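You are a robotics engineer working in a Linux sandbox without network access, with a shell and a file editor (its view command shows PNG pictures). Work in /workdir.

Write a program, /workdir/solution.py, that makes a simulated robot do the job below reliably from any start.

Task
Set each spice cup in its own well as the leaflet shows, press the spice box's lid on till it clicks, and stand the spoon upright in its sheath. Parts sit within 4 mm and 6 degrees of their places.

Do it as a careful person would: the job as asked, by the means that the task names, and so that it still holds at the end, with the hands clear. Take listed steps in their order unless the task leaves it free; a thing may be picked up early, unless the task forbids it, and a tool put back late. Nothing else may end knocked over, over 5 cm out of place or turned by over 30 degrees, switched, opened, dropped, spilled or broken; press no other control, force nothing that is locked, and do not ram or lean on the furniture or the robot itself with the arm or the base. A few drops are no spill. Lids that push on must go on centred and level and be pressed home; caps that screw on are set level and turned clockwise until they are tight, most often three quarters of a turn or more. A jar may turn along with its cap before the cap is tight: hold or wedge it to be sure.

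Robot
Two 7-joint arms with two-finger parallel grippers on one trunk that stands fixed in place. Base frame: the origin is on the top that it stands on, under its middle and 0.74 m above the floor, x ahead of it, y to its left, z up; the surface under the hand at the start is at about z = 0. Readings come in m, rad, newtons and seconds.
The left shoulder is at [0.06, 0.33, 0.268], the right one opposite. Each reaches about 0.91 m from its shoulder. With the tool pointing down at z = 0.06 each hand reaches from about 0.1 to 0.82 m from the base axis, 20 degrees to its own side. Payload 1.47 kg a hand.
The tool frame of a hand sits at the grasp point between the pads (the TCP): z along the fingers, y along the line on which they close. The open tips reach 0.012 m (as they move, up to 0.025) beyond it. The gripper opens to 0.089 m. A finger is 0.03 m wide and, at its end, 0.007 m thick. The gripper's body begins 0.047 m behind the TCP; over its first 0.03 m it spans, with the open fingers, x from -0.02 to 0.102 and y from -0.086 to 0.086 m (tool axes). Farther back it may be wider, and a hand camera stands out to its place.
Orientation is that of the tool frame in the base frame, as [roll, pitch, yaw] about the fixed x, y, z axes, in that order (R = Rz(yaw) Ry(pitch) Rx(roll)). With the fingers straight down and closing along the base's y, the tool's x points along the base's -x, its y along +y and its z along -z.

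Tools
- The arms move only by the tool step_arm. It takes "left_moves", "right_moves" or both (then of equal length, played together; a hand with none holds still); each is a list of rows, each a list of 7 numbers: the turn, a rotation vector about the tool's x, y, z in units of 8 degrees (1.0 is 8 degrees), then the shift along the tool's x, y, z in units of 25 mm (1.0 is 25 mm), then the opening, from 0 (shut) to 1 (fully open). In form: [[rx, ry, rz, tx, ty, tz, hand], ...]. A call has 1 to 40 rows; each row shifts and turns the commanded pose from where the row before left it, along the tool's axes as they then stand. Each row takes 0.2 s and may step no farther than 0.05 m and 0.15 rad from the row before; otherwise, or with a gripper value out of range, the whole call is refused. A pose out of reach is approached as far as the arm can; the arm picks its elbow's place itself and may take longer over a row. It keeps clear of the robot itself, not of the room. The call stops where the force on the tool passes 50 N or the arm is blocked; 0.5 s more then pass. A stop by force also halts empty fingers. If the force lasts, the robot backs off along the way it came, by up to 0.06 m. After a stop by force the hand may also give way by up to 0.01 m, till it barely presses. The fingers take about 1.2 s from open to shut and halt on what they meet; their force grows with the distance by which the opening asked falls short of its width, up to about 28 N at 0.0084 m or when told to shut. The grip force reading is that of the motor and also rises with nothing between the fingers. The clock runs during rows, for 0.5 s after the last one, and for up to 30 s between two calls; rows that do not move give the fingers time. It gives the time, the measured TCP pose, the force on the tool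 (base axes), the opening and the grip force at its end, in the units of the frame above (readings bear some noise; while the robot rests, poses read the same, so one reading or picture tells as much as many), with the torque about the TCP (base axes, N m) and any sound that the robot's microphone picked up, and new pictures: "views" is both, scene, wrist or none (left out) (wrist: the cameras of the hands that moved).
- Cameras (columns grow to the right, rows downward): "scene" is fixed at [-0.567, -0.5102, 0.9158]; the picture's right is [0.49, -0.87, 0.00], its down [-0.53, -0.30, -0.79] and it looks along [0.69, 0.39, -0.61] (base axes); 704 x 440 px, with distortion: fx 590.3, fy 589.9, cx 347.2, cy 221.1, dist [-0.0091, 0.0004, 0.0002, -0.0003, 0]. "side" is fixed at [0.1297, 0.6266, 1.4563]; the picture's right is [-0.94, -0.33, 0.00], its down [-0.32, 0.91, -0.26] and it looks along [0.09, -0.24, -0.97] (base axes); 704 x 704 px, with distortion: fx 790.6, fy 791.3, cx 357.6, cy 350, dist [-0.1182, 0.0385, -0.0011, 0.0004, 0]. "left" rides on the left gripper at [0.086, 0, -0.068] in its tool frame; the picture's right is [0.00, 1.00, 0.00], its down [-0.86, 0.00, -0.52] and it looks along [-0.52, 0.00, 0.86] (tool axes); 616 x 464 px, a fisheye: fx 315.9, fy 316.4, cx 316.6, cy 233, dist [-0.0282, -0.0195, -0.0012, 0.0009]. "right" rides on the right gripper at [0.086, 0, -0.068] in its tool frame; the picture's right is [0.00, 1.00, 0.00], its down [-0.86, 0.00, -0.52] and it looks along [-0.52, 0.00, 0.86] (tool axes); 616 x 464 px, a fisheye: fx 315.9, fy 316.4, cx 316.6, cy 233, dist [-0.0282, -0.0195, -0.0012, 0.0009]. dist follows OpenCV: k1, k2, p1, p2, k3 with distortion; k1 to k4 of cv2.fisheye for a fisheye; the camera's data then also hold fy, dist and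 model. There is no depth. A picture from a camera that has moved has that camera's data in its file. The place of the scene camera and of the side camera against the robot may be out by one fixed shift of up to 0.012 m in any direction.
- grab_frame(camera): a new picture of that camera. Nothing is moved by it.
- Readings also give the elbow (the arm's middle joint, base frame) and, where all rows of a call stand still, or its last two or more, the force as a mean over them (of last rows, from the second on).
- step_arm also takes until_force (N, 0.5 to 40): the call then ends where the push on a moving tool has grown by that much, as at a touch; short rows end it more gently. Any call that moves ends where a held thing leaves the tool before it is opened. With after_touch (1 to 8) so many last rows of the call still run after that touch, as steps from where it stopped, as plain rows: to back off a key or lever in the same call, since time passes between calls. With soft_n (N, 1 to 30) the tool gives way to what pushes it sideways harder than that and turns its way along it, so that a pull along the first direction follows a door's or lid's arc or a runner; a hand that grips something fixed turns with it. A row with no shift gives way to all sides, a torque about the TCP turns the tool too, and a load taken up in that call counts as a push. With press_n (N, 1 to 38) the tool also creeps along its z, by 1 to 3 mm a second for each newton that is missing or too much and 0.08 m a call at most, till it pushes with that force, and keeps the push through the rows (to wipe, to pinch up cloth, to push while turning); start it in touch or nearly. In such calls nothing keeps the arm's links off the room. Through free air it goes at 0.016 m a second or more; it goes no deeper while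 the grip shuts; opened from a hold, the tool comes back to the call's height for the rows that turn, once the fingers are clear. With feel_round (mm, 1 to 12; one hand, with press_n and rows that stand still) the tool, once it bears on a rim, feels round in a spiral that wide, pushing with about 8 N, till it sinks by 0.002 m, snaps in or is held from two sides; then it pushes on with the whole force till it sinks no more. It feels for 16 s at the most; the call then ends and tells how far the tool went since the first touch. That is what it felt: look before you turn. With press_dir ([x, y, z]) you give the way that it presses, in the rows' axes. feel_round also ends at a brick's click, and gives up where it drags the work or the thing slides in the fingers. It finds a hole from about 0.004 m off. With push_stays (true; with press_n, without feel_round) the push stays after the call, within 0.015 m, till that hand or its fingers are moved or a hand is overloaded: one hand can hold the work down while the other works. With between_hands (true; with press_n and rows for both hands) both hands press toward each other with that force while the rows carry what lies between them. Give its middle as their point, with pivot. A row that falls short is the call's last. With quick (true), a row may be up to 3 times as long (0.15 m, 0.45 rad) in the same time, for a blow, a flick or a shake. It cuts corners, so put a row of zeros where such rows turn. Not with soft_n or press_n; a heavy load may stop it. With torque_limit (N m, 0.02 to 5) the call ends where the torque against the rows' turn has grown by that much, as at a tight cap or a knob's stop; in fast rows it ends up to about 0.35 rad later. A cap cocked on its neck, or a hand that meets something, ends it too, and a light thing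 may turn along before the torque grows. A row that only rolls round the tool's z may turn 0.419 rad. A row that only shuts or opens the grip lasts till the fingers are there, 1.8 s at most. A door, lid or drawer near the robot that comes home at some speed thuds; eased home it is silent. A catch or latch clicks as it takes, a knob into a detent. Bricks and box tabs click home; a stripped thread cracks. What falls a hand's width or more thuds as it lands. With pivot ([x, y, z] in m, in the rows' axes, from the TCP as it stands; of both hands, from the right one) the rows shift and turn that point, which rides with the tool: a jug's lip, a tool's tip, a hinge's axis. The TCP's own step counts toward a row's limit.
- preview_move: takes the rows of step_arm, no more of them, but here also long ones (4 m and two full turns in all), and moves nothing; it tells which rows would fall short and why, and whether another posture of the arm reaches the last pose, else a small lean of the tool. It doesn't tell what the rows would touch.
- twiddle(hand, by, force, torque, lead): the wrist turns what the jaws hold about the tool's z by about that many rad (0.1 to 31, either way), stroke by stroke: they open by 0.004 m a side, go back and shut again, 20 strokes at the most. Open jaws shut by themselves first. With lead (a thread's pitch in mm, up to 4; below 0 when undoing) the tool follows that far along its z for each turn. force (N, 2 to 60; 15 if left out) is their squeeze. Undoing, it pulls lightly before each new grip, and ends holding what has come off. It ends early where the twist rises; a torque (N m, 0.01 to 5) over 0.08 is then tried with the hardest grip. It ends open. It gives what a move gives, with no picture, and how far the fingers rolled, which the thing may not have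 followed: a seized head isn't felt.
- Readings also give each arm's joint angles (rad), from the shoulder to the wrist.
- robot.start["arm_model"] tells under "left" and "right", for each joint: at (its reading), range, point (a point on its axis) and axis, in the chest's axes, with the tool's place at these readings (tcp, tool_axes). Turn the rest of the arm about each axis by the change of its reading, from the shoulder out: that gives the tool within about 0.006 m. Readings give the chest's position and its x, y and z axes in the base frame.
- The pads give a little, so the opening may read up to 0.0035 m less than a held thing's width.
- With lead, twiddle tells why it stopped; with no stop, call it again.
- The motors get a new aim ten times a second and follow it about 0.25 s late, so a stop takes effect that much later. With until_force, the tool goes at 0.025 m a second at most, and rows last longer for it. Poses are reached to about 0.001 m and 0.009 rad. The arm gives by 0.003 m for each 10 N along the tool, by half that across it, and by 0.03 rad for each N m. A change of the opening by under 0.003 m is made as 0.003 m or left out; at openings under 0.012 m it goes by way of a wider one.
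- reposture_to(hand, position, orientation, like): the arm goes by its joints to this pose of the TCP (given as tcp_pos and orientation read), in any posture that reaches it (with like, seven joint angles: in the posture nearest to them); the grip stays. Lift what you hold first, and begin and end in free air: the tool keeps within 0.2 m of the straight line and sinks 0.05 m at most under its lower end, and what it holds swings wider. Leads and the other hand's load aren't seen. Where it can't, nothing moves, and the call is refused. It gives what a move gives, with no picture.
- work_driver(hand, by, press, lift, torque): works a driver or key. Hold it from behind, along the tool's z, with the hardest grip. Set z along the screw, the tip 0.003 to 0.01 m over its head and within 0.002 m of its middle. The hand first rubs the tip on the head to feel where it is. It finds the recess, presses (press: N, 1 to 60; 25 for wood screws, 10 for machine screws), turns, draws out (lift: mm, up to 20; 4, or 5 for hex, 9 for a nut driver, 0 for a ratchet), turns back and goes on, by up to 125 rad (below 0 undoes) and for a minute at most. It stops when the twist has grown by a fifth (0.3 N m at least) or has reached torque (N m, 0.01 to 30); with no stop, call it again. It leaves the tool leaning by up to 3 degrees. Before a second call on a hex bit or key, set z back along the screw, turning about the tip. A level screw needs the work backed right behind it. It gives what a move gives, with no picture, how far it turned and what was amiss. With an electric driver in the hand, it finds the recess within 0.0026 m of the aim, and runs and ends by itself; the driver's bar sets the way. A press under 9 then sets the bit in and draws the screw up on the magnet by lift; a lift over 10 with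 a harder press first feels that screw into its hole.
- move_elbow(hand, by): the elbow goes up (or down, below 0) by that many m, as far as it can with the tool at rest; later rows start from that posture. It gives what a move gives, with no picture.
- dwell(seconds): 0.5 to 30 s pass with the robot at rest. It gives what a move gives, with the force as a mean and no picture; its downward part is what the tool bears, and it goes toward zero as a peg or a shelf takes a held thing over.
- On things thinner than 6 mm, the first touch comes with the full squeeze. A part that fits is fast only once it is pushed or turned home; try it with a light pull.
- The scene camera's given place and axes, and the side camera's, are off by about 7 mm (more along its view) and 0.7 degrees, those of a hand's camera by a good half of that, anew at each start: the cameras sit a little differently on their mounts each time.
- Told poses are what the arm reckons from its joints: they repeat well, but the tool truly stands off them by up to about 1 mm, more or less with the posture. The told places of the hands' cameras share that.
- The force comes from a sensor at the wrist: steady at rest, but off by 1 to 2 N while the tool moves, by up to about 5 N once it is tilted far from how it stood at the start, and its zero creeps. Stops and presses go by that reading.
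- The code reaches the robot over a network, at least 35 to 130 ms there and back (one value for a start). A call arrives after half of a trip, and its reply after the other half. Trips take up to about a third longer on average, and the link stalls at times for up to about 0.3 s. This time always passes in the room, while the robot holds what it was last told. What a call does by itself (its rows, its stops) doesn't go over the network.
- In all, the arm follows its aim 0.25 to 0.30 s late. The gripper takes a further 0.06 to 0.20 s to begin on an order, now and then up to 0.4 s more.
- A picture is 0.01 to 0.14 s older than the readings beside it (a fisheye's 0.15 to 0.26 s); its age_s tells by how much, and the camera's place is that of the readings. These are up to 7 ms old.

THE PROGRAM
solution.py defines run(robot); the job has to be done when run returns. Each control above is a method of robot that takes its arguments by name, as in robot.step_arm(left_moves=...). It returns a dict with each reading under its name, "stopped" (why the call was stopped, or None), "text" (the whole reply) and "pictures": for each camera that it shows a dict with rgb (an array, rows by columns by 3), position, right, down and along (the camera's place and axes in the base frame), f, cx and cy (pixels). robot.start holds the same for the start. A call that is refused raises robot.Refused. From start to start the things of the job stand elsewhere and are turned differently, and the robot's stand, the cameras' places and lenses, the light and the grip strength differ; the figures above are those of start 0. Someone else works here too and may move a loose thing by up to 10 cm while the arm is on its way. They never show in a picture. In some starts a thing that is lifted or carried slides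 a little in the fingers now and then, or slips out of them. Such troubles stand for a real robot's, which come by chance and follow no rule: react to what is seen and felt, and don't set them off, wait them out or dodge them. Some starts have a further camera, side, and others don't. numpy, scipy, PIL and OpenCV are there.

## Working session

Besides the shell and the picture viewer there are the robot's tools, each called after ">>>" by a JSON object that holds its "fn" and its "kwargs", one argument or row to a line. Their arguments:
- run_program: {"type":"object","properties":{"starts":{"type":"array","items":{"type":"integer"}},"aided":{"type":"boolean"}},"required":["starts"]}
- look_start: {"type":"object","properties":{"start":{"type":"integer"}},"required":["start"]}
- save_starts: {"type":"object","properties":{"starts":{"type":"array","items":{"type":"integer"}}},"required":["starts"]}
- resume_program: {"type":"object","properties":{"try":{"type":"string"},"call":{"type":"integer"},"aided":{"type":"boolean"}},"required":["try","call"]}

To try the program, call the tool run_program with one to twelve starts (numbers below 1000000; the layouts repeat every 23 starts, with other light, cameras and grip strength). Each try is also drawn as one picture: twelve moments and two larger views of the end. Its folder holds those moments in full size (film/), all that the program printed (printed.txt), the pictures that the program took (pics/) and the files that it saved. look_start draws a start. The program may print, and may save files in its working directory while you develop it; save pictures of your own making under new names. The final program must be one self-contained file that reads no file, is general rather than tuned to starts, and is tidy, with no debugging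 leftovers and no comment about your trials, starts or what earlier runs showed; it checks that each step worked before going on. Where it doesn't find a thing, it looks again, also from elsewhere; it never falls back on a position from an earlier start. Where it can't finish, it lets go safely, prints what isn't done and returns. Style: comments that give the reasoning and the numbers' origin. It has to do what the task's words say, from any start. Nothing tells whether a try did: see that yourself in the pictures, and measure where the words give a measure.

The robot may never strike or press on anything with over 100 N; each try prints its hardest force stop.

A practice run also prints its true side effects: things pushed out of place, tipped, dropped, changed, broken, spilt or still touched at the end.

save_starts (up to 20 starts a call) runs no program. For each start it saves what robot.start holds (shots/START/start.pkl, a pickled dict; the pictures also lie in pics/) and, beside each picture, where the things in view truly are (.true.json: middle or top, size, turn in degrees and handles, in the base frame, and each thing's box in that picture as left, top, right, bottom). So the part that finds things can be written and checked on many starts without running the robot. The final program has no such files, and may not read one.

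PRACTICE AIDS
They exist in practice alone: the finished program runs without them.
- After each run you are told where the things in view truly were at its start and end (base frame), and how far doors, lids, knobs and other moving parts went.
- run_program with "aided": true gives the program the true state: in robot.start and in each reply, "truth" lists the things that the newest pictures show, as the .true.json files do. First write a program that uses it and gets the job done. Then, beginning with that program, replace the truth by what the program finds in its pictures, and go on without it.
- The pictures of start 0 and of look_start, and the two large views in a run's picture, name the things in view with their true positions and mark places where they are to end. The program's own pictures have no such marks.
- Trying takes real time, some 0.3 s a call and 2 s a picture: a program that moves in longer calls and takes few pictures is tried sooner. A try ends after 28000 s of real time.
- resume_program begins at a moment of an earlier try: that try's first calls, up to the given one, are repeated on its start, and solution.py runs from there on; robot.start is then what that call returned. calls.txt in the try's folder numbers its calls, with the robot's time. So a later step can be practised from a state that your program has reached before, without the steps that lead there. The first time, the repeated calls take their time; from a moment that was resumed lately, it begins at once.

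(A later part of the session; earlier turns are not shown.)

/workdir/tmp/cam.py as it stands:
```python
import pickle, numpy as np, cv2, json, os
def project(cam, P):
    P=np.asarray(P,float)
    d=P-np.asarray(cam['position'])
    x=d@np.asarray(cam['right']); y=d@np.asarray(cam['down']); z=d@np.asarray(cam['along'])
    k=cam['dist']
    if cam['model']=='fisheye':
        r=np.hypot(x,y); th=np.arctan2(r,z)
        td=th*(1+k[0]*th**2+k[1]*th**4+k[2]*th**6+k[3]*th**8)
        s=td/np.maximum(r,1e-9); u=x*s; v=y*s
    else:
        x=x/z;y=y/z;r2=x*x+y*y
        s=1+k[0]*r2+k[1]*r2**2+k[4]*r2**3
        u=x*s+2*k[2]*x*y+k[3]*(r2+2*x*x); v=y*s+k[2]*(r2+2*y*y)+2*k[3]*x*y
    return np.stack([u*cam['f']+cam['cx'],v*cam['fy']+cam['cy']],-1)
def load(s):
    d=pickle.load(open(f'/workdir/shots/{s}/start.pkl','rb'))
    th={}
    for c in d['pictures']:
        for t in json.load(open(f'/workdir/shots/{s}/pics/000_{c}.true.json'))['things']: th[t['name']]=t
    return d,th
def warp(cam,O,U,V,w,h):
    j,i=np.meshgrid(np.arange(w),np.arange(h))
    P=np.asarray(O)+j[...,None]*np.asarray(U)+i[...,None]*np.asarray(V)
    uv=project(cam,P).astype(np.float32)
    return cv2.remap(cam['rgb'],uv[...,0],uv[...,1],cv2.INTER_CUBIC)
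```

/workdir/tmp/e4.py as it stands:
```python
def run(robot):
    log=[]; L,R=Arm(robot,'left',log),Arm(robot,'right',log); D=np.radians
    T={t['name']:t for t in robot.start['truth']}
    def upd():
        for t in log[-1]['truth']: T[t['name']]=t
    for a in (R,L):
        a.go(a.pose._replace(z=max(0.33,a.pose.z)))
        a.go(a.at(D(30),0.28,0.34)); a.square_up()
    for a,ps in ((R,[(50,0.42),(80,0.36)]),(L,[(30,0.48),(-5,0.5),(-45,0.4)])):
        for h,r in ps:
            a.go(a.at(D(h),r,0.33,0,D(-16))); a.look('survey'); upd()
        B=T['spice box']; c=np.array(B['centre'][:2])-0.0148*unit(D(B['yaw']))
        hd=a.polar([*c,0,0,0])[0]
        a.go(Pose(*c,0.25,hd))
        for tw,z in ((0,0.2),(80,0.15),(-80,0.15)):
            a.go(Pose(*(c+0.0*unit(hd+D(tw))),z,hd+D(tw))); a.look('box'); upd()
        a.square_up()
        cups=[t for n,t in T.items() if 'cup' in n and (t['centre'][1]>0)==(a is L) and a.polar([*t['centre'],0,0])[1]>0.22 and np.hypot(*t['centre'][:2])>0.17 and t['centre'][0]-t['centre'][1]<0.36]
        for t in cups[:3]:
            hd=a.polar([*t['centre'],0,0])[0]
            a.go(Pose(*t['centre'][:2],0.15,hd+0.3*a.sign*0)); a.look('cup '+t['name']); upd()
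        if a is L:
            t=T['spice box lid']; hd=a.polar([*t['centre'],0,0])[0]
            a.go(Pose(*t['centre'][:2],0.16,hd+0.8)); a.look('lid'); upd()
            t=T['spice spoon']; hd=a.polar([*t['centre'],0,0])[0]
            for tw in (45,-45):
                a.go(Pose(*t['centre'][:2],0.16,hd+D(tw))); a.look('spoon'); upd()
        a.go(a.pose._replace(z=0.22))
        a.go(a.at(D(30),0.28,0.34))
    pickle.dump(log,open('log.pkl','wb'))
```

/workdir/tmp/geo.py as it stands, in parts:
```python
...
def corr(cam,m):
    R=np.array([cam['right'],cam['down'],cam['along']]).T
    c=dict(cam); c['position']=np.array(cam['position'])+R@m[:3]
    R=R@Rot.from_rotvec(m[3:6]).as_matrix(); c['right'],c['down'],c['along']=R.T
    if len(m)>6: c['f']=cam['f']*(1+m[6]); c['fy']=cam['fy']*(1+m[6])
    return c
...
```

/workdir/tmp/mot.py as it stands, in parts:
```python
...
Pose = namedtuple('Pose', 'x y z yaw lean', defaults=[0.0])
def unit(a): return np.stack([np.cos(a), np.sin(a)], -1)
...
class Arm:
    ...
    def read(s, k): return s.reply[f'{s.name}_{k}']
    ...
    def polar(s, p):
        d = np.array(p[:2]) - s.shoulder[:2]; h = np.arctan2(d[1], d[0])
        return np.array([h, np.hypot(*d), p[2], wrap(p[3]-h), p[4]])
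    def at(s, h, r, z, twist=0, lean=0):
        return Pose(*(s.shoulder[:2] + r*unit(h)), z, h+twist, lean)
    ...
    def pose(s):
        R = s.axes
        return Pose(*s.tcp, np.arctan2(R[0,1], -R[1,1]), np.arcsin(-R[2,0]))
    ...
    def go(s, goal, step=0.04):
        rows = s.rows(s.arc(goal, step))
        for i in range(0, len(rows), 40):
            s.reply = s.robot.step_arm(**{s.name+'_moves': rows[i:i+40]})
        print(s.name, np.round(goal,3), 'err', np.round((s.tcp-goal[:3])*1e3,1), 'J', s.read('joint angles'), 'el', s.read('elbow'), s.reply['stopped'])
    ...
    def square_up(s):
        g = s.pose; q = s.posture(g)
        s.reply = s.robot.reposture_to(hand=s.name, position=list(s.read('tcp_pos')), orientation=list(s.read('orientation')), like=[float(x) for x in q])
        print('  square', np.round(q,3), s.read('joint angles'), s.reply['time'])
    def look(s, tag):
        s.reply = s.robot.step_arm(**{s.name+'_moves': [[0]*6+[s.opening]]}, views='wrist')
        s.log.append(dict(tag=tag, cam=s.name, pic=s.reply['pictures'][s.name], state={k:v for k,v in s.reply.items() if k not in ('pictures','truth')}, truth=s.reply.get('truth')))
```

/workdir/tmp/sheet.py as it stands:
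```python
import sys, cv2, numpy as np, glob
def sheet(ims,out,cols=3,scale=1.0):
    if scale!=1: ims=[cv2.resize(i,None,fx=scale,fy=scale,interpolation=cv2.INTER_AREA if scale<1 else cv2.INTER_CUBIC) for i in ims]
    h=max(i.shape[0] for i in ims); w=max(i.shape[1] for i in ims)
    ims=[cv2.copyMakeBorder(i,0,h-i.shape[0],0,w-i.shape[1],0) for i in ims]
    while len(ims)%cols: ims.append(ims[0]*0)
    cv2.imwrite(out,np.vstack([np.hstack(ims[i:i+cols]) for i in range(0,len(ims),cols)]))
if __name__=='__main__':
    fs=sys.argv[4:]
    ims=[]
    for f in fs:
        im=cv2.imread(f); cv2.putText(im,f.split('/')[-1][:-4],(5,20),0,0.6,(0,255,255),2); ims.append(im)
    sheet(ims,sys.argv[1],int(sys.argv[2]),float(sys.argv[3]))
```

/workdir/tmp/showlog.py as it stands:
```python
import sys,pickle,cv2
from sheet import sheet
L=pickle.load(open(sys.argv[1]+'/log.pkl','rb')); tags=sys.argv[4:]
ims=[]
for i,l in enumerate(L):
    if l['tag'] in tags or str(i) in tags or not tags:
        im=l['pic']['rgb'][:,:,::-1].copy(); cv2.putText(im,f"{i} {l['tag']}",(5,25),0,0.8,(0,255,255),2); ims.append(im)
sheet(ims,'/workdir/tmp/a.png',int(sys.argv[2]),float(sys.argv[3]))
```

>>> {"fn": "run_program", "kwargs": {
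  "starts": [23],
  "aided": true
}}

```text
start 23: the program ran to its end; ended at 87 s after 46 calls; force stops 0; side effects: none; picture: runs/006_start23/film.png
truly, at the start (base frame, m): spice box middle [0.392, 0.109, 0.02], turned 142.0 degrees; salt cup middle [0.242, 0.343, 0.021], turned -137.0 degrees; turmeric cup middle [0.089, -0.164, 0.021], turned 105.0 degrees; chilli cup middle [0.12, 0.004, 0.021], turned 160.0 degrees; cardamom cup middle [0.532, 0.589, 0.021], turned -73.0 degrees; mustard seed cup middle [0.045, 0.154, 0.021], turned -125.0 degrees; coriander cup middle [0.25, 0.012, 0.021], turned -38.0 degrees; cumin cup middle [0.167, 0.301, 0.021], turned 143.0 degrees; spice spoon middle [0.474, 0.497, 0.055], turned -118.0 degrees; spice box lid middle [0.598, 0.287, 0.027], turned -136.0 degrees; second socket switch middle [0.316, -0.458, 0.407], turned to -7.0 degrees (shut -7.0, open 7.0); spoon stand middle [0.474, 0.497, 0.014], turned -118.0 degrees; leaflet middle [0.593, -0.042, 0.133], turned -135.0 degrees
truly, at the end (base frame, m): spice box middle [0.392, 0.109, 0.02], turned 142.0 degrees; salt cup middle [0.242, 0.343, 0.021], turned -137.0 degrees; turmeric cup middle [0.089, -0.164, 0.021], turned 105.0 degrees; chilli cup middle [0.12, 0.004, 0.021], turned 160.0 degrees; cardamom cup middle [0.532, 0.589, 0.021], turned -73.0 degrees; mustard seed cup middle [0.045, 0.154, 0.021], turned -125.0 degrees; coriander cup middle [0.25, 0.012, 0.021], turned -38.0 degrees; cumin cup middle [0.167, 0.301, 0.021], turned 143.0 degrees; spice spoon middle [0.474, 0.497, 0.055], turned -118.0 degrees; spice box lid middle [0.598, 0.287, 0.027], turned -136.0 degrees; second socket switch middle [0.316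, -0.458, 0.407], turned to -7.0 degrees (shut -7.0, open 7.0); spoon stand middle [0.474, 0.497, 0.014], turned -118.0 degrees; leaflet middle [0.593, -0.042, 0.133], turned -135.0 degrees
truly, parts that move: second socket switch turns from -7 (shut) to 7 (open) degrees: -7 at the start, -7 to -7 on the way, -7 at the end
7, -0.005, 0.972, 1.4] 33.4
right [ 0.403  0.1    0.22  -0.499 -0.   ] err [-0.4 -0.7 -0.8] J [0.883, 0.272, 0.016, 1.721, -0.005, 1.148, 1.4] el [0.141, -0.229, 0.5361] None
right [ 0.303 -0.19   0.34   0.524  0.   ] err [ 0.   0.5 -0.3] J [0.796, -0.689, -0.183, 2.302, -0.113, 1.522, 0.134] el [-0.036, -0.441, 0.5268] None
left [ 0.476  0.57   0.33   0.524 -0.279] err [ 0.2 -0.8  0.5] J [-0.487, -0.215, -0.03, 2.059, -0.012, 1.021, 0.007] el [0.05, 0.3258, 0.565] None
left [ 0.558  0.286  0.33  -0.087 -0.279] err [0.7 0.1 0.9] J [-0.178, -0.154, 0.246, 1.995, 0.045, 1.014, -0.031] el [0.0681, 0.3183, 0.565] None
left [ 0.343  0.047  0.33  -0.785 -0.279] err [-0.8  0.8 -0.8] J [0.202, -0.571, 0.461, 2.299, 0.314, 1.093, -0.262] el [-0.0611, 0.3309, 0.5402] None
left [ 0.404  0.1    0.25  -0.59   0.   ] err [-0.2 -0.4  0.1] J [0.045, -0.229, 0.504, 2.187, 0.122, 1.161, -0.105] el [0.0371, 0.3059, 0.5641] None
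left [ 0.404  0.1    0.2   -0.59   0.   ] err [-0.3 -0.2 -0.4] J [0.051, -0.176, 0.52, 2.292, 0.105, 1.007, -0.086] el [0.0519, 0.3039, 0.5639] None
left [0.404 0.1   0.15  0.806 0.   ] err [-1.   0.  -0.4] J [-0.051, -0.099, 0.634, 2.37, 0.082, 0.857, 1.337] el [0.0751, 0.3001, 0.5638] None
left [ 0.404  0.1    0.15  -1.986  0.   ] err [-0.2  0.2  0.3] J [0.136, -0.089, 0.45, 2.37, 0.051, 0.855, -1.436] el [0.078, 0.3051, 0.5641] None
  square [ 0.59  -0.082  0.     2.371  0.     0.853 -1.394] [0.562, -0.08, 0.028, 2.368, 0.002, 0.855, -1.396] 59.8
left [0.532 0.589 0.15  0.502 0.   ] err [-0.4  0.3  0.5] J [-0.002, 0.354, -0.559, 1.874, 0.227, 0.976, -0.161] el [0.203, 0.3579, 0.5269] None
left [ 0.25   0.012  0.15  -1.032  0.   ] err [ 1.8 -1.1 -0.6] J [0.88, -0.218, 0.15, 2.513, 0.037, 0.845, -0.024] el [0.0461, 0.3351, 0.565] None
left [0.598 0.287 0.16  0.72  0.   ] err [ 1.4 -1.8 -1.1] J [0.335, 0.318, -0.278, 1.852, 0.098, 0.991, 0.735] el [0.1962, 0.298, 0.531] None
left [0.474 0.497 0.16  1.169 0.   ] err [ 0.9  0.2 -0.9] J [0.113, 0.012, -0.497, 2.238, 0.005, 0.894, 0.78] el [0.1121, 0.349, 0.56] None
left [ 0.474  0.497  0.16  -0.402  0.   ] err [-0.3  0.3 -0.1] J [0.084, 0.007, -0.469, 2.241, 0.009, 0.894, -0.796] el [0.1111, 0.3501, 0.5608] None
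left [ 0.474  0.497  0.22  -0.403 -0.002] err [ 0.5 -0.5  0.3] J [0.084, -0.077, -0.457, 2.142, -0.035, 1.066, -0.757] el [0.0871, 0.3509, 0.5641] None
left [0.303 0.47  0.34  0.524 0.   ] err [-0.1 -0.4  0. ] J [-0.113, -0.712, -0.274, 2.3, -0.173, 1.534, 0.211] el [-0.0941, 0.327, 0.5231] None
```

```bash
cd /workdir/tmp; python3 showlog.py ../runs/006_start23 4 0.6 survey box; head -8 ../runs/006_start23/printed.txt | cut -c1-200
```

```text
right [ 0.327 -0.33   0.33   3.141 -0.   ] err [-0.4 -0.2 -0.3] J [0.937, -0.941, -0.553, 2.337, -0.442, 1.655, -2.594] el [-0.042, -0.516, 0.4769] None
right [ 0.303 -0.19   0.34   0.524  0.   ] err [0.4 0.3 0.2] J [0.33, -0.677, 0.127, 2.299, 0.084, 1.522, -0.098] el [-0.078, -0.3701, 0.529] None
  square [ 5.240e-01 -6.720e-01  0.000e+00  2.301e+00  0.000e+00  1.515e+00
  2.000e-03] [0.511, -0.67, 0.007, 2.3, 0.007, 1.515, -0.007] 7.0
left [ 3.63e-01  5.28e-01  3.30e-01  3.14e+00 -2.00e-03] err [-0.1  0.  -0.5] J [-1.03, -0.429, 0.36, 2.136, 0.15, 1.414, 2.416] el [0.036, 0.254, 0.5549] None
left [0.303 0.47  0.34  0.524 0.   ] err [ 0.  -0.3  0.2] J [-0.417, -0.682, -0.072, 2.307, -0.044, 1.511, 0.054] el [-0.0731, 0.2749, 0.528] None
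  square [-5.230e-01 -6.810e-01  0.000e+00  2.308e+00  0.000e+00  1.509e+00
  1.000e-03] [-0.506, -0.679, -0.01, 2.307, -0.005, 1.51, 0.012] 13.5
```

View /workdir/tmp/a.png

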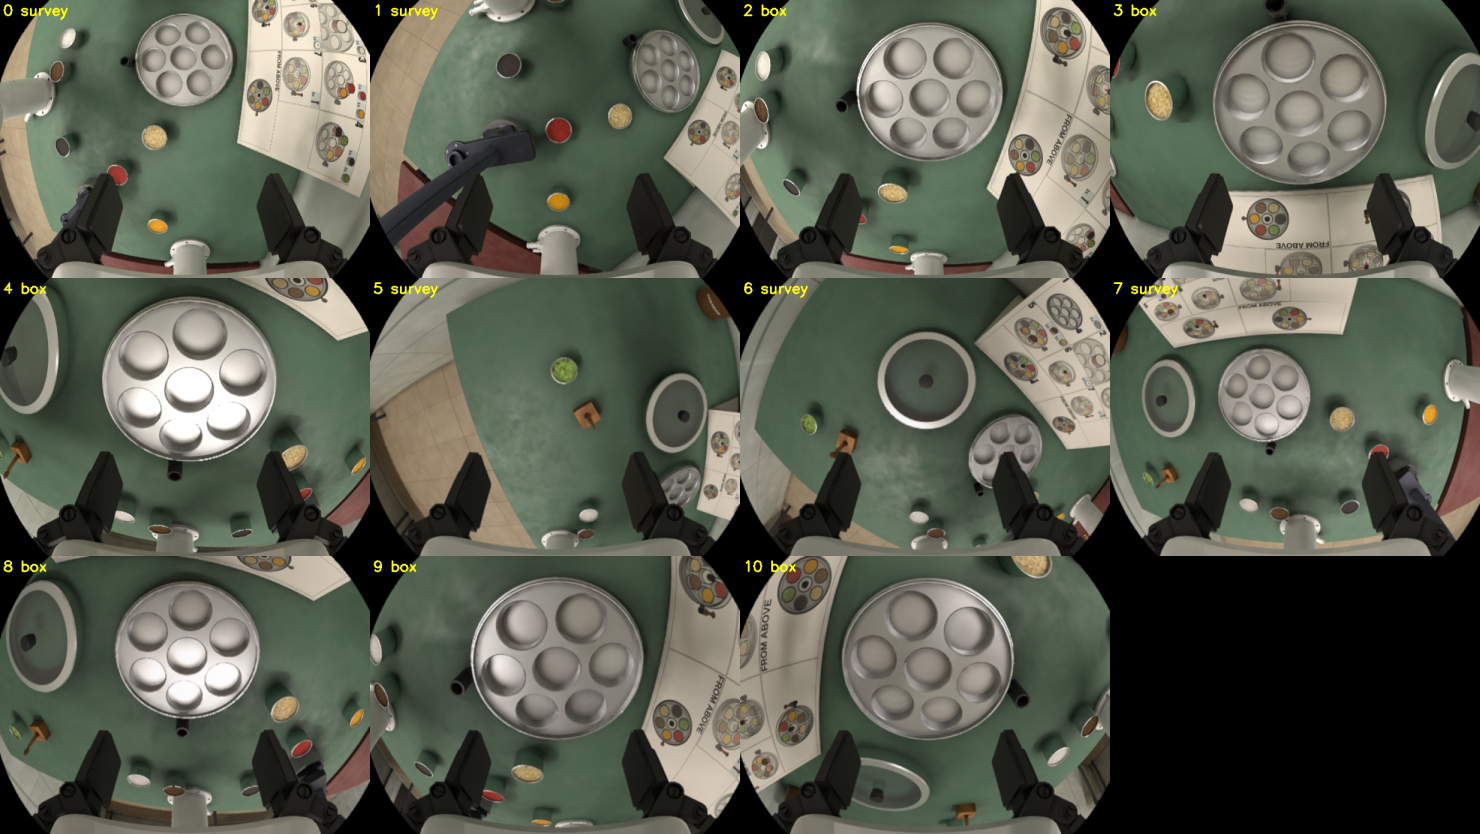

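```bash
cd /workdir; python3 - <<'E'
s=open('tmp/e4.py').read()
s=s.replace("((R,[(50,0.42),(80,0.36)]),(L,[(30,0.48),(-5,0.5),(-45,0.4)]))","((R,[(50,0.42,-16),(80,0.33,-8)]),(L,[(30,0.28,0),(30,0.48,-16),(-5,0.5,-16),(-40,0.4,-16),(-65,0.28,0)]))")
s=s.replace("for h,r in ps:","for h,r,ln in ps:").replace("0.33,0,D(-16))","0.33,0,D(ln))").replace("c+0.0*unit","c+0.015*unit")
s=s.replace("        if a is L:\n","""        near=[t for n,t in T.items() if 'cup' in n and a.polar([*t['centre'],0,0])[1]<0.2 and np.hypot(*t['centre'][:2])>0.2]
        for t in near[:2]:
            hd,r=a.polar([*t['centre'],0,0])[:2]; ln=max(0,(0.225-r)/0.255)
            a.go(a.at(hd,0.28,0.2)); a.square_up()
            a.go(a.at(hd,r+0.07*np.sin(ln),0.04+0.07*np.cos(ln),0,ln)); a.look('leancup '+t['name']); upd()
            a.go(a.at(hd,0.28,0.2))
        if a is R and robot.start['right_tcp_pos'][1]<-0.3:
            t=T['leaflet']; yw=D(t['yaw']); ex=unit(yw); ey=unit(yw+np.pi/2); b=np.array(t['centre'][:2])-ey*0.0965
            for u,v in ((0.1,0.05),(-0.1,0.05)):
                a.go(Pose(*(b+ex*u-ey*0.1),0.2,yw+np.pi/2,-0.3)); a.go(Pose(*(b+ex*u-ey*0.05),0.16,yw+np.pi/2,-0.9)); a.look('leaflet')
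            a.go(Pose(*(b+ex*u-ey*0.1),0.2,yw+np.pi/2,-0.3))
        if a is L:
            a.go(a.pose._replace(z=0.2))
""")
s=s.replace("def run(robot):\n","def run(robot):\n    global print\n    f=open('out.txt','w'); import builtins; print=lambda *a: builtins.print(*a,file=f,flush=True)\n")
open('tmp/e4.py','w').write(s)
E
cat tmp/mot.py tmp/e4.py > solution.py
```

```text
(no output)
```

>>> {"fn": "run_program", "kwargs": {
  "starts": [46,47,48,49,50,51,52,53],
  "aided": true
}}

```text
start 46: the program ran to its end; ended at 123 s after 68 calls; force stops 0; side effects: none; picture: runs/007_start46/film.png
truly, at the start (base frame, m): spice box middle [0.392, 0.109, 0.02], turned 142.0 degrees; salt cup middle [0.242, 0.343, 0.021], turned -137.0 degrees; turmeric cup middle [0.089, -0.164, 0.021], turned 105.0 degrees; chilli cup middle [0.12, 0.004, 0.021], turned 160.0 degrees; cardamom cup middle [0.532, 0.589, 0.021], turned -73.0 degrees; mustard seed cup middle [0.045, 0.154, 0.021], turned -125.0 degrees; coriander cup middle [0.25, 0.012, 0.021], turned -38.0 degrees; cumin cup middle [0.167, 0.301, 0.021], turned 143.0 degrees; spice spoon middle [0.474, 0.497, 0.055], turned -118.0 degrees; spice box lid middle [0.598, 0.287, 0.027], turned -136.0 degrees; second socket switch middle [0.316, -0.458, 0.407], turned to -7.0 degrees (shut -7.0, open 7.0); spoon stand middle [0.474, 0.497, 0.014], turned -118.0 degrees; leaflet middle [0.593, -0.042, 0.133], turned -135.0 degrees
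truly, at the end (base frame, m): spice box middle [0.392, 0.109, 0.02], turned 142.0 degrees; salt cup middle [0.242, 0.343, 0.021], turned -137.0 degrees; turmeric cup middle [0.089, -0.164, 0.021], turned 105.0 degrees; chilli cup middle [0.12, 0.004, 0.021], turned 160.0 degrees; cardamom cup middle [0.532, 0.589, 0.021], turned -73.0 degrees; mustard seed cup middle [0.045, 0.154, 0.021], turned -125.0 degrees; coriander cup middle [0.25, 0.012, 0.021], turned -38.0 degrees; cumin cup middle [0.167, 0.301, 0.021], turned 143.0 degrees; spice spoon middle [0.474, 0.497, 0.055], turned -118.0 degrees; spice box lid middle [0.598, 0.287, 0.027], turned -136.0 degrees; second socket switch middle [0.316, -0.458, 0.407], turned to -7.0 degrees (shut -7.0, open 7.0); spoon stand middle [0.474, 0.497, 0.014], turned -118.0 degrees; leaflet middle [0.593, -0.042, 0.133], turned -135.0 degrees
truly, parts that move: second socket switch turns from -7 (shut) to 7 (open) degrees: -7 at the start, -7 to -7 on the way, -7 at the end

start 47: the program ran to its end; ended at 117 s after 66 calls; force stops 0; side effects: none; picture: runs/007_start47/film.png
truly, at the start (base frame, m): spice box middle [0.381, 0.142, 0.02], turned -150.0 degrees; salt cup middle [0.72, 0.487, 0.021], turned 152.0 degrees; turmeric cup middle [0.158, 0.044, 0.021], turned -5.0 degrees; chilli cup middle [0.244, 0.322, 0.021], turned -137.0 degrees; cardamom cup middle [0.42, 0.373, 0.021], turned 173.0 degrees; mustard seed cup middle [0.145, 0.16, 0.021], turned 138.0 degrees; coriander cup middle [0.11, -0.194, 0.021], turned 172.0 degrees; cumin cup middle [0.206, 0.238, 0.021], turned -25.0 degrees; spice spoon middle [0.51, 0.496, 0.055], turned -98.0 degrees; spice box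 lid middle [0.598, 0.3, 0.027], turned -135.0 degrees; leaflet middle [0.593, -0.042, 0.133], turned -135.0 degrees; spoon stand middle [0.51, 0.496, 0.014], turned -98.0 degrees
truly, at the end (base frame, m): spice box middle [0.381, 0.142, 0.02], turned -150.0 degrees; salt cup middle [0.72, 0.487, 0.021], turned 152.0 degrees; turmeric cup middle [0.158, 0.044, 0.021], turned -5.0 degrees; chilli cup middle [0.244, 0.322, 0.021], turned -137.0 degrees; cardamom cup middle [0.42, 0.373, 0.021], turned 173.0 degrees; mustard seed cup middle [0.145, 0.16, 0.021], turned 138.0 degrees; coriander cup middle [0.11, -0.194, 0.021], turned 172.0 degrees; cumin cup middle [0.206, 0.238, 0.021], turned -25.0 degrees; spice spoon middle [0.51, 0.496, 0.055], turned -98.0 degrees; spice box lid middle [0.598, 0.3, 0.027], turned -135.0 degrees; second socket switch middle [0.316, -0.458, 0.407], turned to -7.0 degrees (shut -7.0, open 7.0); spoon stand middle [0.51, 0.496, 0.014], turned -98.0 degrees; leaflet middle [0.593, -0.042, 0.133], turned -135.0 degrees
truly, parts that move: second socket switch turns from -7 (shut) to 7 (open) degrees: -7 at the start, -7 to -7 on the way, -7 at the end

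start 48: the program ran to its end; ended at 98 s after 58 calls; force stops 0; side effects: none; picture: runs/007_start48/film.png
truly, at the start (base frame, m): spice box middle [0.336, 0.124, 0.02], turned -135.0 degrees; salt cup middle [0.284, 0.368, 0.021], turned -55.0 degrees; turmeric cup middle [0.129, -0.135, 0.021], turned 45.0 degrees; chilli cup middle [0.2, 0.276, 0.021], turned -43.0 degrees; cardamom cup middle [0.638, 0.519, 0.021], turned -67.0 degrees; mustard seed cup middle [0.497, 0.07, 0.021], turned 87.0 degrees; coriander cup middle [0.23, -0.105, 0.021], turned 104.0 degrees; cumin cup middle [0.114, 0.105, 0.021], turned 101.0 degrees; spice spoon middle [0.479, 0.428, 0.055], turned -170.0 degrees; spice box lid middle [0.576, 0.252, 0.027], turned -136.0 degrees; leaflet middle [0.558, -0.077, 0.133], turned -135.0 degrees; spoon stand middle [0.479, 0.428, 0.014], turned -170.0 degrees
truly, at the end (base frame, m): spice box middle [0.336, 0.124, 0.02], turned -135.0 degrees; salt cup middle [0.284, 0.368, 0.021], turned -55.0 degrees; turmeric cup middle [0.129, -0.135, 0.021], turned 45.0 degrees; chilli cup middle [0.2, 0.276, 0.021], turned -43.0 degrees; cardamom cup middle [0.638, 0.519, 0.021], turned -67.0 degrees; mustard seed cup middle [0.497, 0.07, 0.021], turned 87.0 degrees; coriander cup middle [0.23, -0.105, 0.021], turned 104.0 degrees; cumin cup middle [0.114, 0.105, 0.021], turned 101.0 degrees; spice spoon middle [0.479, 0.428, 0.055], turned -170.0 degrees; spice box lid middle [0.576, 0.252, 0.027], turned -136.0 degrees; spoon stand middle [0.479, 0.428, 0.014], turned -170.0 degrees; leaflet middle [0.558, -0.077, 0.133], turned -135.0 degrees

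start 49: the program ran to its end; ended at 100 s after 55 calls; force stops 0; side effects: none; picture: runs/007_start49/film.png
truly, at the start (base frame, m): spice box middle [0.391, 0.157, 0.02], turned -136.0 degrees; salt cup middle [0.661, 0.573, 0.021], turned -11.0 degrees; turmeric cup middle [0.16, -0.003, 0.021], turned 152.0 degrees; chilli cup middle [0.179, 0.094, 0.021], turned 69.0 degrees; cardamom cup middle [0.264, 0.267, 0.021], turned -120.0 degrees; mustard seed cup middle [0.247, -0.089, 0.021], turned 174.0 degrees; coriander cup middle [0.098, 0.149, 0.021], turned -41.0 degrees; cumin cup middle [0.301, -0.006, 0.021], turned -53.0 degrees; spice spoon middle [0.713, 0.437, 0.055], turned -164.0 degrees; spice box lid middle [0.598, 0.3, 0.027], turned -135.0 degrees; leaflet middle [0.653, 0.035, 0.133], turned -135.0 degrees; spoon stand middle [0.713, 0.437, 0.014], turned -164.0 degrees
truly, at the end (base frame, m): spice box middle [0.391, 0.157, 0.02], turned -136.0 degrees; salt cup middle [0.661, 0.573, 0.021], turned -11.0 degrees; turmeric cup middle [0.16, -0.003, 0.021], turned 152.0 degrees; chilli cup middle [0.179, 0.094, 0.021], turned 69.0 degrees; cardamom cup middle [0.264, 0.267, 0.021], turned -120.0 degrees; mustard seed cup middle [0.247, -0.089, 0.021], turned 174.0 degrees; coriander cup middle [0.098, 0.149, 0.021], turned -41.0 degrees; cumin cup middle [0.301, -0.006, 0.021], turned -53.0 degrees; spice spoon middle [0.713, 0.437, 0.055], turned -164.0 degrees; spice box lid middle [0.598, 0.3, 0.027], turned -135.0 degrees; second socket switch middle [0.316, -0.458, 0.407], turned to -7.0 degrees (shut -7.0, open 7.0)
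truly, parts that move: second socket switch turns from -7 (shut) to 7 (open) degrees: -7 at the start, -7 to -7 on the way, -7 at the end

start 50: the program ran to its end; ended at 102 s after 60 calls; force stops 0; side effects: none; picture: runs/007_start50/film.png
truly, at the start (base frame, m): spice box middle [0.419, 0.134, 0.02], turned -148.0 degrees; salt cup middle [0.582, 0.248, 0.021], turned -61.0 degrees; turmeric cup middle [0.292, -0.037, 0.021], turned -145.0 degrees; chilli cup middle [0.2, 0.051, 0.021], turned -128.0 degrees; cardamom cup middle [0.423, 0.408, 0.021], turned -73.0 degrees; mustard seed cup middle [0.25, 0.268, 0.021], turned -124.0 degrees; coriander cup middle [0.12, 0.159, 0.021], turned 42.0 degrees; cumin cup middle [0.141, -0.084, 0.021], turned -109.0 degrees; spice spoon middle [0.475, 0.542, 0.055], turned -103.0 degrees; spice box lid middle [0.708, 0.368, 0.027], turned -125.0 degrees; leaflet middle [0.593, -0.042, 0.133], turned -135.0 degrees; spoon stand middle [0.475, 0.542, 0.014], turned -103.0 degrees
truly, at the end (base frame, m): spice box middle [0.419, 0.134, 0.02], turned -148.0 degrees; salt cup middle [0.582, 0.248, 0.021], turned -61.0 degrees; turmeric cup middle [0.292, -0.037, 0.021], turned -145.0 degrees; chilli cup middle [0.2, 0.051, 0.021], turned -128.0 degrees; cardamom cup middle [0.423, 0.408, 0.021], turned -73.0 degrees; mustard seed cup middle [0.25, 0.268, 0.021], turned -124.0 degrees; coriander cup middle [0.12, 0.159, 0.021], turned 42.0 degrees; cumin cup middle [0.141, -0.084, 0.021], turned -109.0 degrees; spice spoon middle [0.475, 0.542, 0.055], turned -103.0 degrees; spice box lid middle [0.708, 0.368, 0.027], turned -125.0 degrees; second socket switch middle [0.316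, -0.458, 0.407], turned to -7.0 degrees (shut -7.0, open 7.0); spoon stand middle [0.475, 0.542, 0.014], turned -103.0 degrees; leaflet middle [0.593, -0.042, 0.133], turned -135.0 degrees
truly, parts that move: second socket switch turns from -7 (shut) to 7 (open) degrees: -7 at the start, -7 to -7 on the way, -7 at the end

start 51: the program ran to its end; ended at 93 s after 53 calls; force stops 0; side effects: none; picture: runs/007_start51/film.png
truly, at the start (base frame, m): spice box middle [0.419, 0.118, 0.02], turned -138.0 degrees; salt cup middle [0.527, 0.517, 0.021], turned 85.0 degrees; turmeric cup middle [0.203, 0.071, 0.021], turned -65.0 degrees; chilli cup middle [0.398, 0.373, 0.021], turned -124.0 degrees; cardamom cup middle [0.274, 0.458, 0.021], turned 152.0 degrees; mustard seed cup middle [0.327, -0.075, 0.021], turned -25.0 degrees; coriander cup middle [0.314, 0.261, 0.021], turned -140.0 degrees; cumin cup middle [0.233, 0.161, 0.021], turned -144.0 degrees; spice spoon middle [0.602, 0.48, 0.055], turned -116.0 degrees; spice box lid middle [0.716, 0.353, 0.027], turned 128.0 degrees; leaflet middle [0.593, -0.042, 0.133], turned -135.0 degrees; spoon stand middle [0.602, 0.48, 0.014], turned -116.0 degrees
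truly, at the end (base frame, m): spice box middle [0.419, 0.118, 0.02], turned -138.0 degrees; salt cup middle [0.527, 0.517, 0.021], turned 85.0 degrees; turmeric cup middle [0.203, 0.071, 0.021], turned -65.0 degrees; chilli cup middle [0.398, 0.373, 0.021], turned -124.0 degrees; cardamom cup middle [0.274, 0.458, 0.021], turned 152.0 degrees; mustard seed cup middle [0.327, -0.075, 0.021], turned -25.0 degrees; coriander cup middle [0.314, 0.261, 0.021], turned -140.0 degrees; cumin cup middle [0.233, 0.161, 0.021], turned -144.0 degrees; spice spoon middle [0.602, 0.48, 0.055], turned -116.0 degrees; spice box lid middle [0.716, 0.353, 0.027], turned 128.0 degrees; second socket switch middle [0.316, -0.458, 0.407], turned to -7.0 degrees (shut -7.0, open 7.0); leaflet middle [0.593, -0.042, 0.133], turned -135.0 degrees; spoon stand middle [0.602, 0.48, 0.014], turned -116.0 degrees
truly, parts that move: second socket switch turns from -7 (shut) to 7 (open) degrees: -7 at the start, -7 to -7 on the way, -7 at the end

start 52: the program ran to its end; ended at 114 s after 65 calls; force stops 0; side effects: none; picture: runs/007_start52/film.png
truly, at the start (base frame, m): spice box middle [0.364, 0.141, 0.02], turned -135.0 degrees; salt cup middle [0.422, 0.396, 0.021], turned 100.0 degrees; turmeric cup middle [0.204, 0.001, 0.021], turned -54.0 degrees; chilli cup middle [0.191, 0.289, 0.021], turned -86.0 degrees; cardamom cup middle [0.286, 0.356, 0.021], turned -52.0 degrees; mustard seed cup middle [0.274, -0.059, 0.021], turned -71.0 degrees; coriander cup middle [0.105, 0.207, 0.021], turned 103.0 degrees; cumin cup middle [0.149, 0.089, 0.021], turned 128.0 degrees; spice spoon middle [0.719, 0.421, 0.055], turned -106.0 degrees; spice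 box lid middle [0.585, 0.298, 0.027], turned -138.0 degrees; leaflet middle [0.567, -0.046, 0.133], turned -134.0 degrees
truly, at the end (base frame, m): spice box middle [0.364, 0.141, 0.02], turned -135.0 degrees; salt cup middle [0.422, 0.396, 0.021], turned 100.0 degrees; turmeric cup middle [0.204, 0.001, 0.021], turned -54.0 degrees; chilli cup middle [0.191, 0.289, 0.021], turned -86.0 degrees; cardamom cup middle [0.286, 0.356, 0.021], turned -52.0 degrees; mustard seed cup middle [0.274, -0.059, 0.021], turned -71.0 degrees; coriander cup middle [0.105, 0.207, 0.021], turned 103.0 degrees; cumin cup middle [0.149, 0.089, 0.021], turned 128.0 degrees; spice spoon middle [0.719, 0.421, 0.055], turned -106.0 degrees; spice box lid middle [0.585, 0.298, 0.027], turned -138.0 degrees; second socket switch middle [0.316, -0.458, 0.407], turned to -7.0 degrees (shut -7.0, open 7.0); leaflet middle [0.567, -0.046, 0.133], turned -134.0 degrees
truly, parts that move: second socket switch turns from -7 (shut) to 7 (open) degrees: -7 at the start, -7 to -7 on the way, -7 at the end

start 53: the program ran to its end; ended at 102 s after 58 calls; force stops 0; side effects: none; picture: runs/007_start53/film.png
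truly, at the start (base frame, m): spice box middle [0.406, 0.145, 0.02], turned 147.0 degrees; salt cup middle [0.446, 0.402, 0.021], turned 49.0 degrees; turmeric cup middle [0.065, -0.124, 0.021], turned 171.0 degrees; chilli cup middle [0.167, 0.261, 0.021], turned 25.0 degrees; cardamom cup middle [0.306, 0.387, 0.021], turned 6.0 degrees; mustard seed cup middle [0.274, 0.285, 0.021], turned -52.0 degrees; coriander cup middle [0.285, -0.012, 0.021], turned 8.0 degrees; cumin cup middle [0.128, 0.025, 0.021], turned -141.0 degrees; spice spoon middle [0.514, 0.544, 0.055], turned -148.0 degrees; spice box lid middle [0.598, 0.301, 0.027], turned -135.0 degrees; leaflet middle [0.586, -0.038, 0.133], turned -134.0 degrees; spoon stand middle [0.514, 0.544, 0.014], turned -148.0 degrees
truly, at the end (base frame, m): spice box middle [0.406, 0.145, 0.02], turned 147.0 degrees; salt cup middle [0.446, 0.402, 0.021], turned 49.0 degrees; turmeric cup middle [0.065, -0.124, 0.021], turned 171.0 degrees; chilli cup middle [0.167, 0.261, 0.021], turned 25.0 degrees; cardamom cup middle [0.306, 0.387, 0.021], turned 6.0 degrees; mustard seed cup middle [0.274, 0.285, 0.021], turned -52.0 degrees; coriander cup middle [0.285, -0.012, 0.021], turned 8.0 degrees; cumin cup middle [0.128, 0.025, 0.021], turned -141.0 degrees; spice spoon middle [0.514, 0.544, 0.055], turned -148.0 degrees; spice box lid middle [0.598, 0.301, 0.027], turned -135.0 degrees; second socket switch middle [0.316, -0.458, 0.407], turned to -7.0 degrees (shut -7.0, open 7.0); spoon stand middle [0.514, 0.544, 0.014], turned -148.0 degrees; leaflet middle [0.586, -0.038, 0.133], turned -134.0 degrees
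truly, parts that move: second socket switch turns from -7 (shut) to 7 (open) degrees: -7 at the start, -7 to -7 on the way, -7 at the end
```

```bash
cd /workdir
cd tmp; python3 - <<'E'
import pickle,cv2,numpy as np
L=pickle.load(open('../runs/007_start46/log.pkl','rb'))
ims=[l['pic']['rgb'][::-1,::-1,::-1] for l in L if l['tag']=='leaflet']
cv2.imwrite('a.png',cv2.resize(np.hstack([i[130:464,100:500] for i in ims]),None,fx=2,fy=2,interpolation=cv2.INTER_CUBIC))
E
grep -h -v "None$" ../runs/007*/out.txt | grep -v -E "square|^ +-?[0-9]" | cut -c1-300 | head
```

```text
(no output)
```

View /workdir/tmp/a.png

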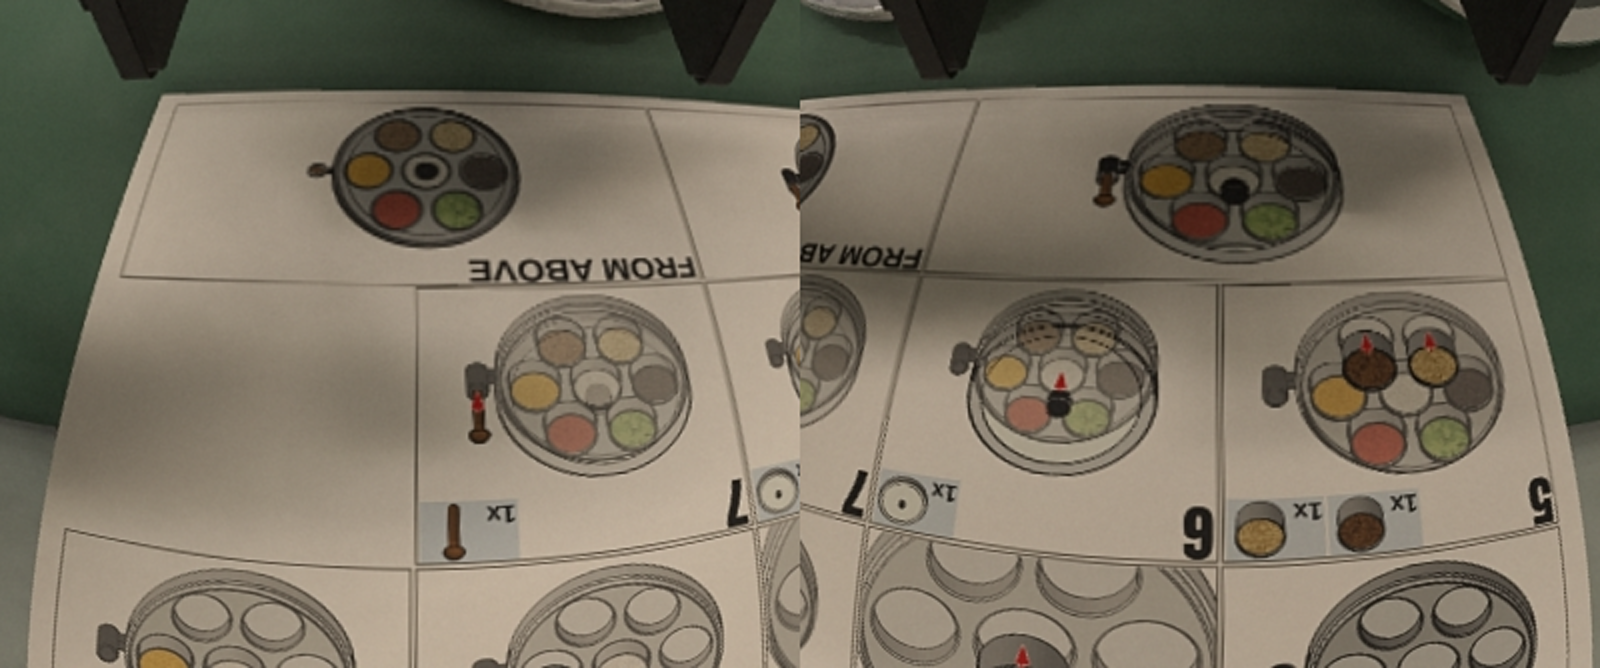

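```bash
cd /workdir; cd tmp; python3 - <<'E'
import pickle,cv2,numpy as np
from sheet import sheet
from cam import project
ims=[]
for s in (46,47,48,49,50,51,52):
    L=pickle.load(open(f'../runs/007_start{s}/log.pkl','rb'))
    for l in L:
        if l['tag']=='spoon':
            t=[t for t in l['truth'] if t['name']=='spice spoon'][0]
            u=project(l['pic'],[*t['centre'][:2],0.075]).astype(int)
            im=cv2.resize(l['pic']['rgb'][u[1]-75:u[1]+55,u[0]-40:u[0]+40,::-1],None,fx=2.8,fy=2.8,interpolation=cv2.INTER_CUBIC)
            d=l['pic']['position'][:2]-t['centre'][:2]
            cv2.putText(im,'%d'%((np.degrees(np.arctan2(d[1],d[0]))-t['yaw'])%360),(5,25),0,0.8,(0,255,255),2); ims.append(im)
sheet(ims,'a.png',7)
L=pickle.load(open('../runs/005_start0/log.pkl','rb'))
l=L[4]; im=l['pic']['rgb'].astype(float).mean(2)
from scipy.spatial.transform import Rotation as Rot
R=Rot.from_euler('xyz',l['state']['left_orientation']).as_matrix(); p=np.array(l['state']['left_tcp_pos'])
from geo import corr
cam=corr(l['pic'],np.load('x0.npy')[12:])
from scipy.ndimage import map_coordinates
for z in np.arange(0.026,-0.03,-0.003):
    y=np.arange(-0.03,0.03,0.0002); P=p+np.c_[y*0+0.0,y,y*0+z]@R.T; uv=project(cam,P); v=map_coordinates(im,[uv[:,1],uv[:,0]],order=1)
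    d=y[v<45]; print(round(z,3),np.round([d.min(),d.max()],4) if len(d) else None,end=' | ')
E
```

```text
0.026 [-0.0064  0.0082] | 0.023 [-0.0064  0.0082] | 0.02 [-0.0064  0.0084] | 0.017 [-0.0134  0.0154] | 0.014 [-0.0132  0.0152] | 0.011 [-0.0134  0.0154] | 0.008 [-0.0134  0.0154] | 0.005 [-0.0134  0.0152] | 0.002 [-0.0134  0.0152] | -0.001 [-0.0136  0.0154] | -0.004 [-0.0134  0.0154] | -0.007 [-0.0134  0.0154] | -0.01 [-0.0164  0.0188] | -0.013 [-0.0182  0.0202] | -0.016 [-0.0184  0.0206] | -0.019 [-0.0202  0.0226] | -0.022 [-0.0232  0.0256] | -0.025 [-0.0262  0.0286] | -0.028 [-0.0292  0.0298] | 
```

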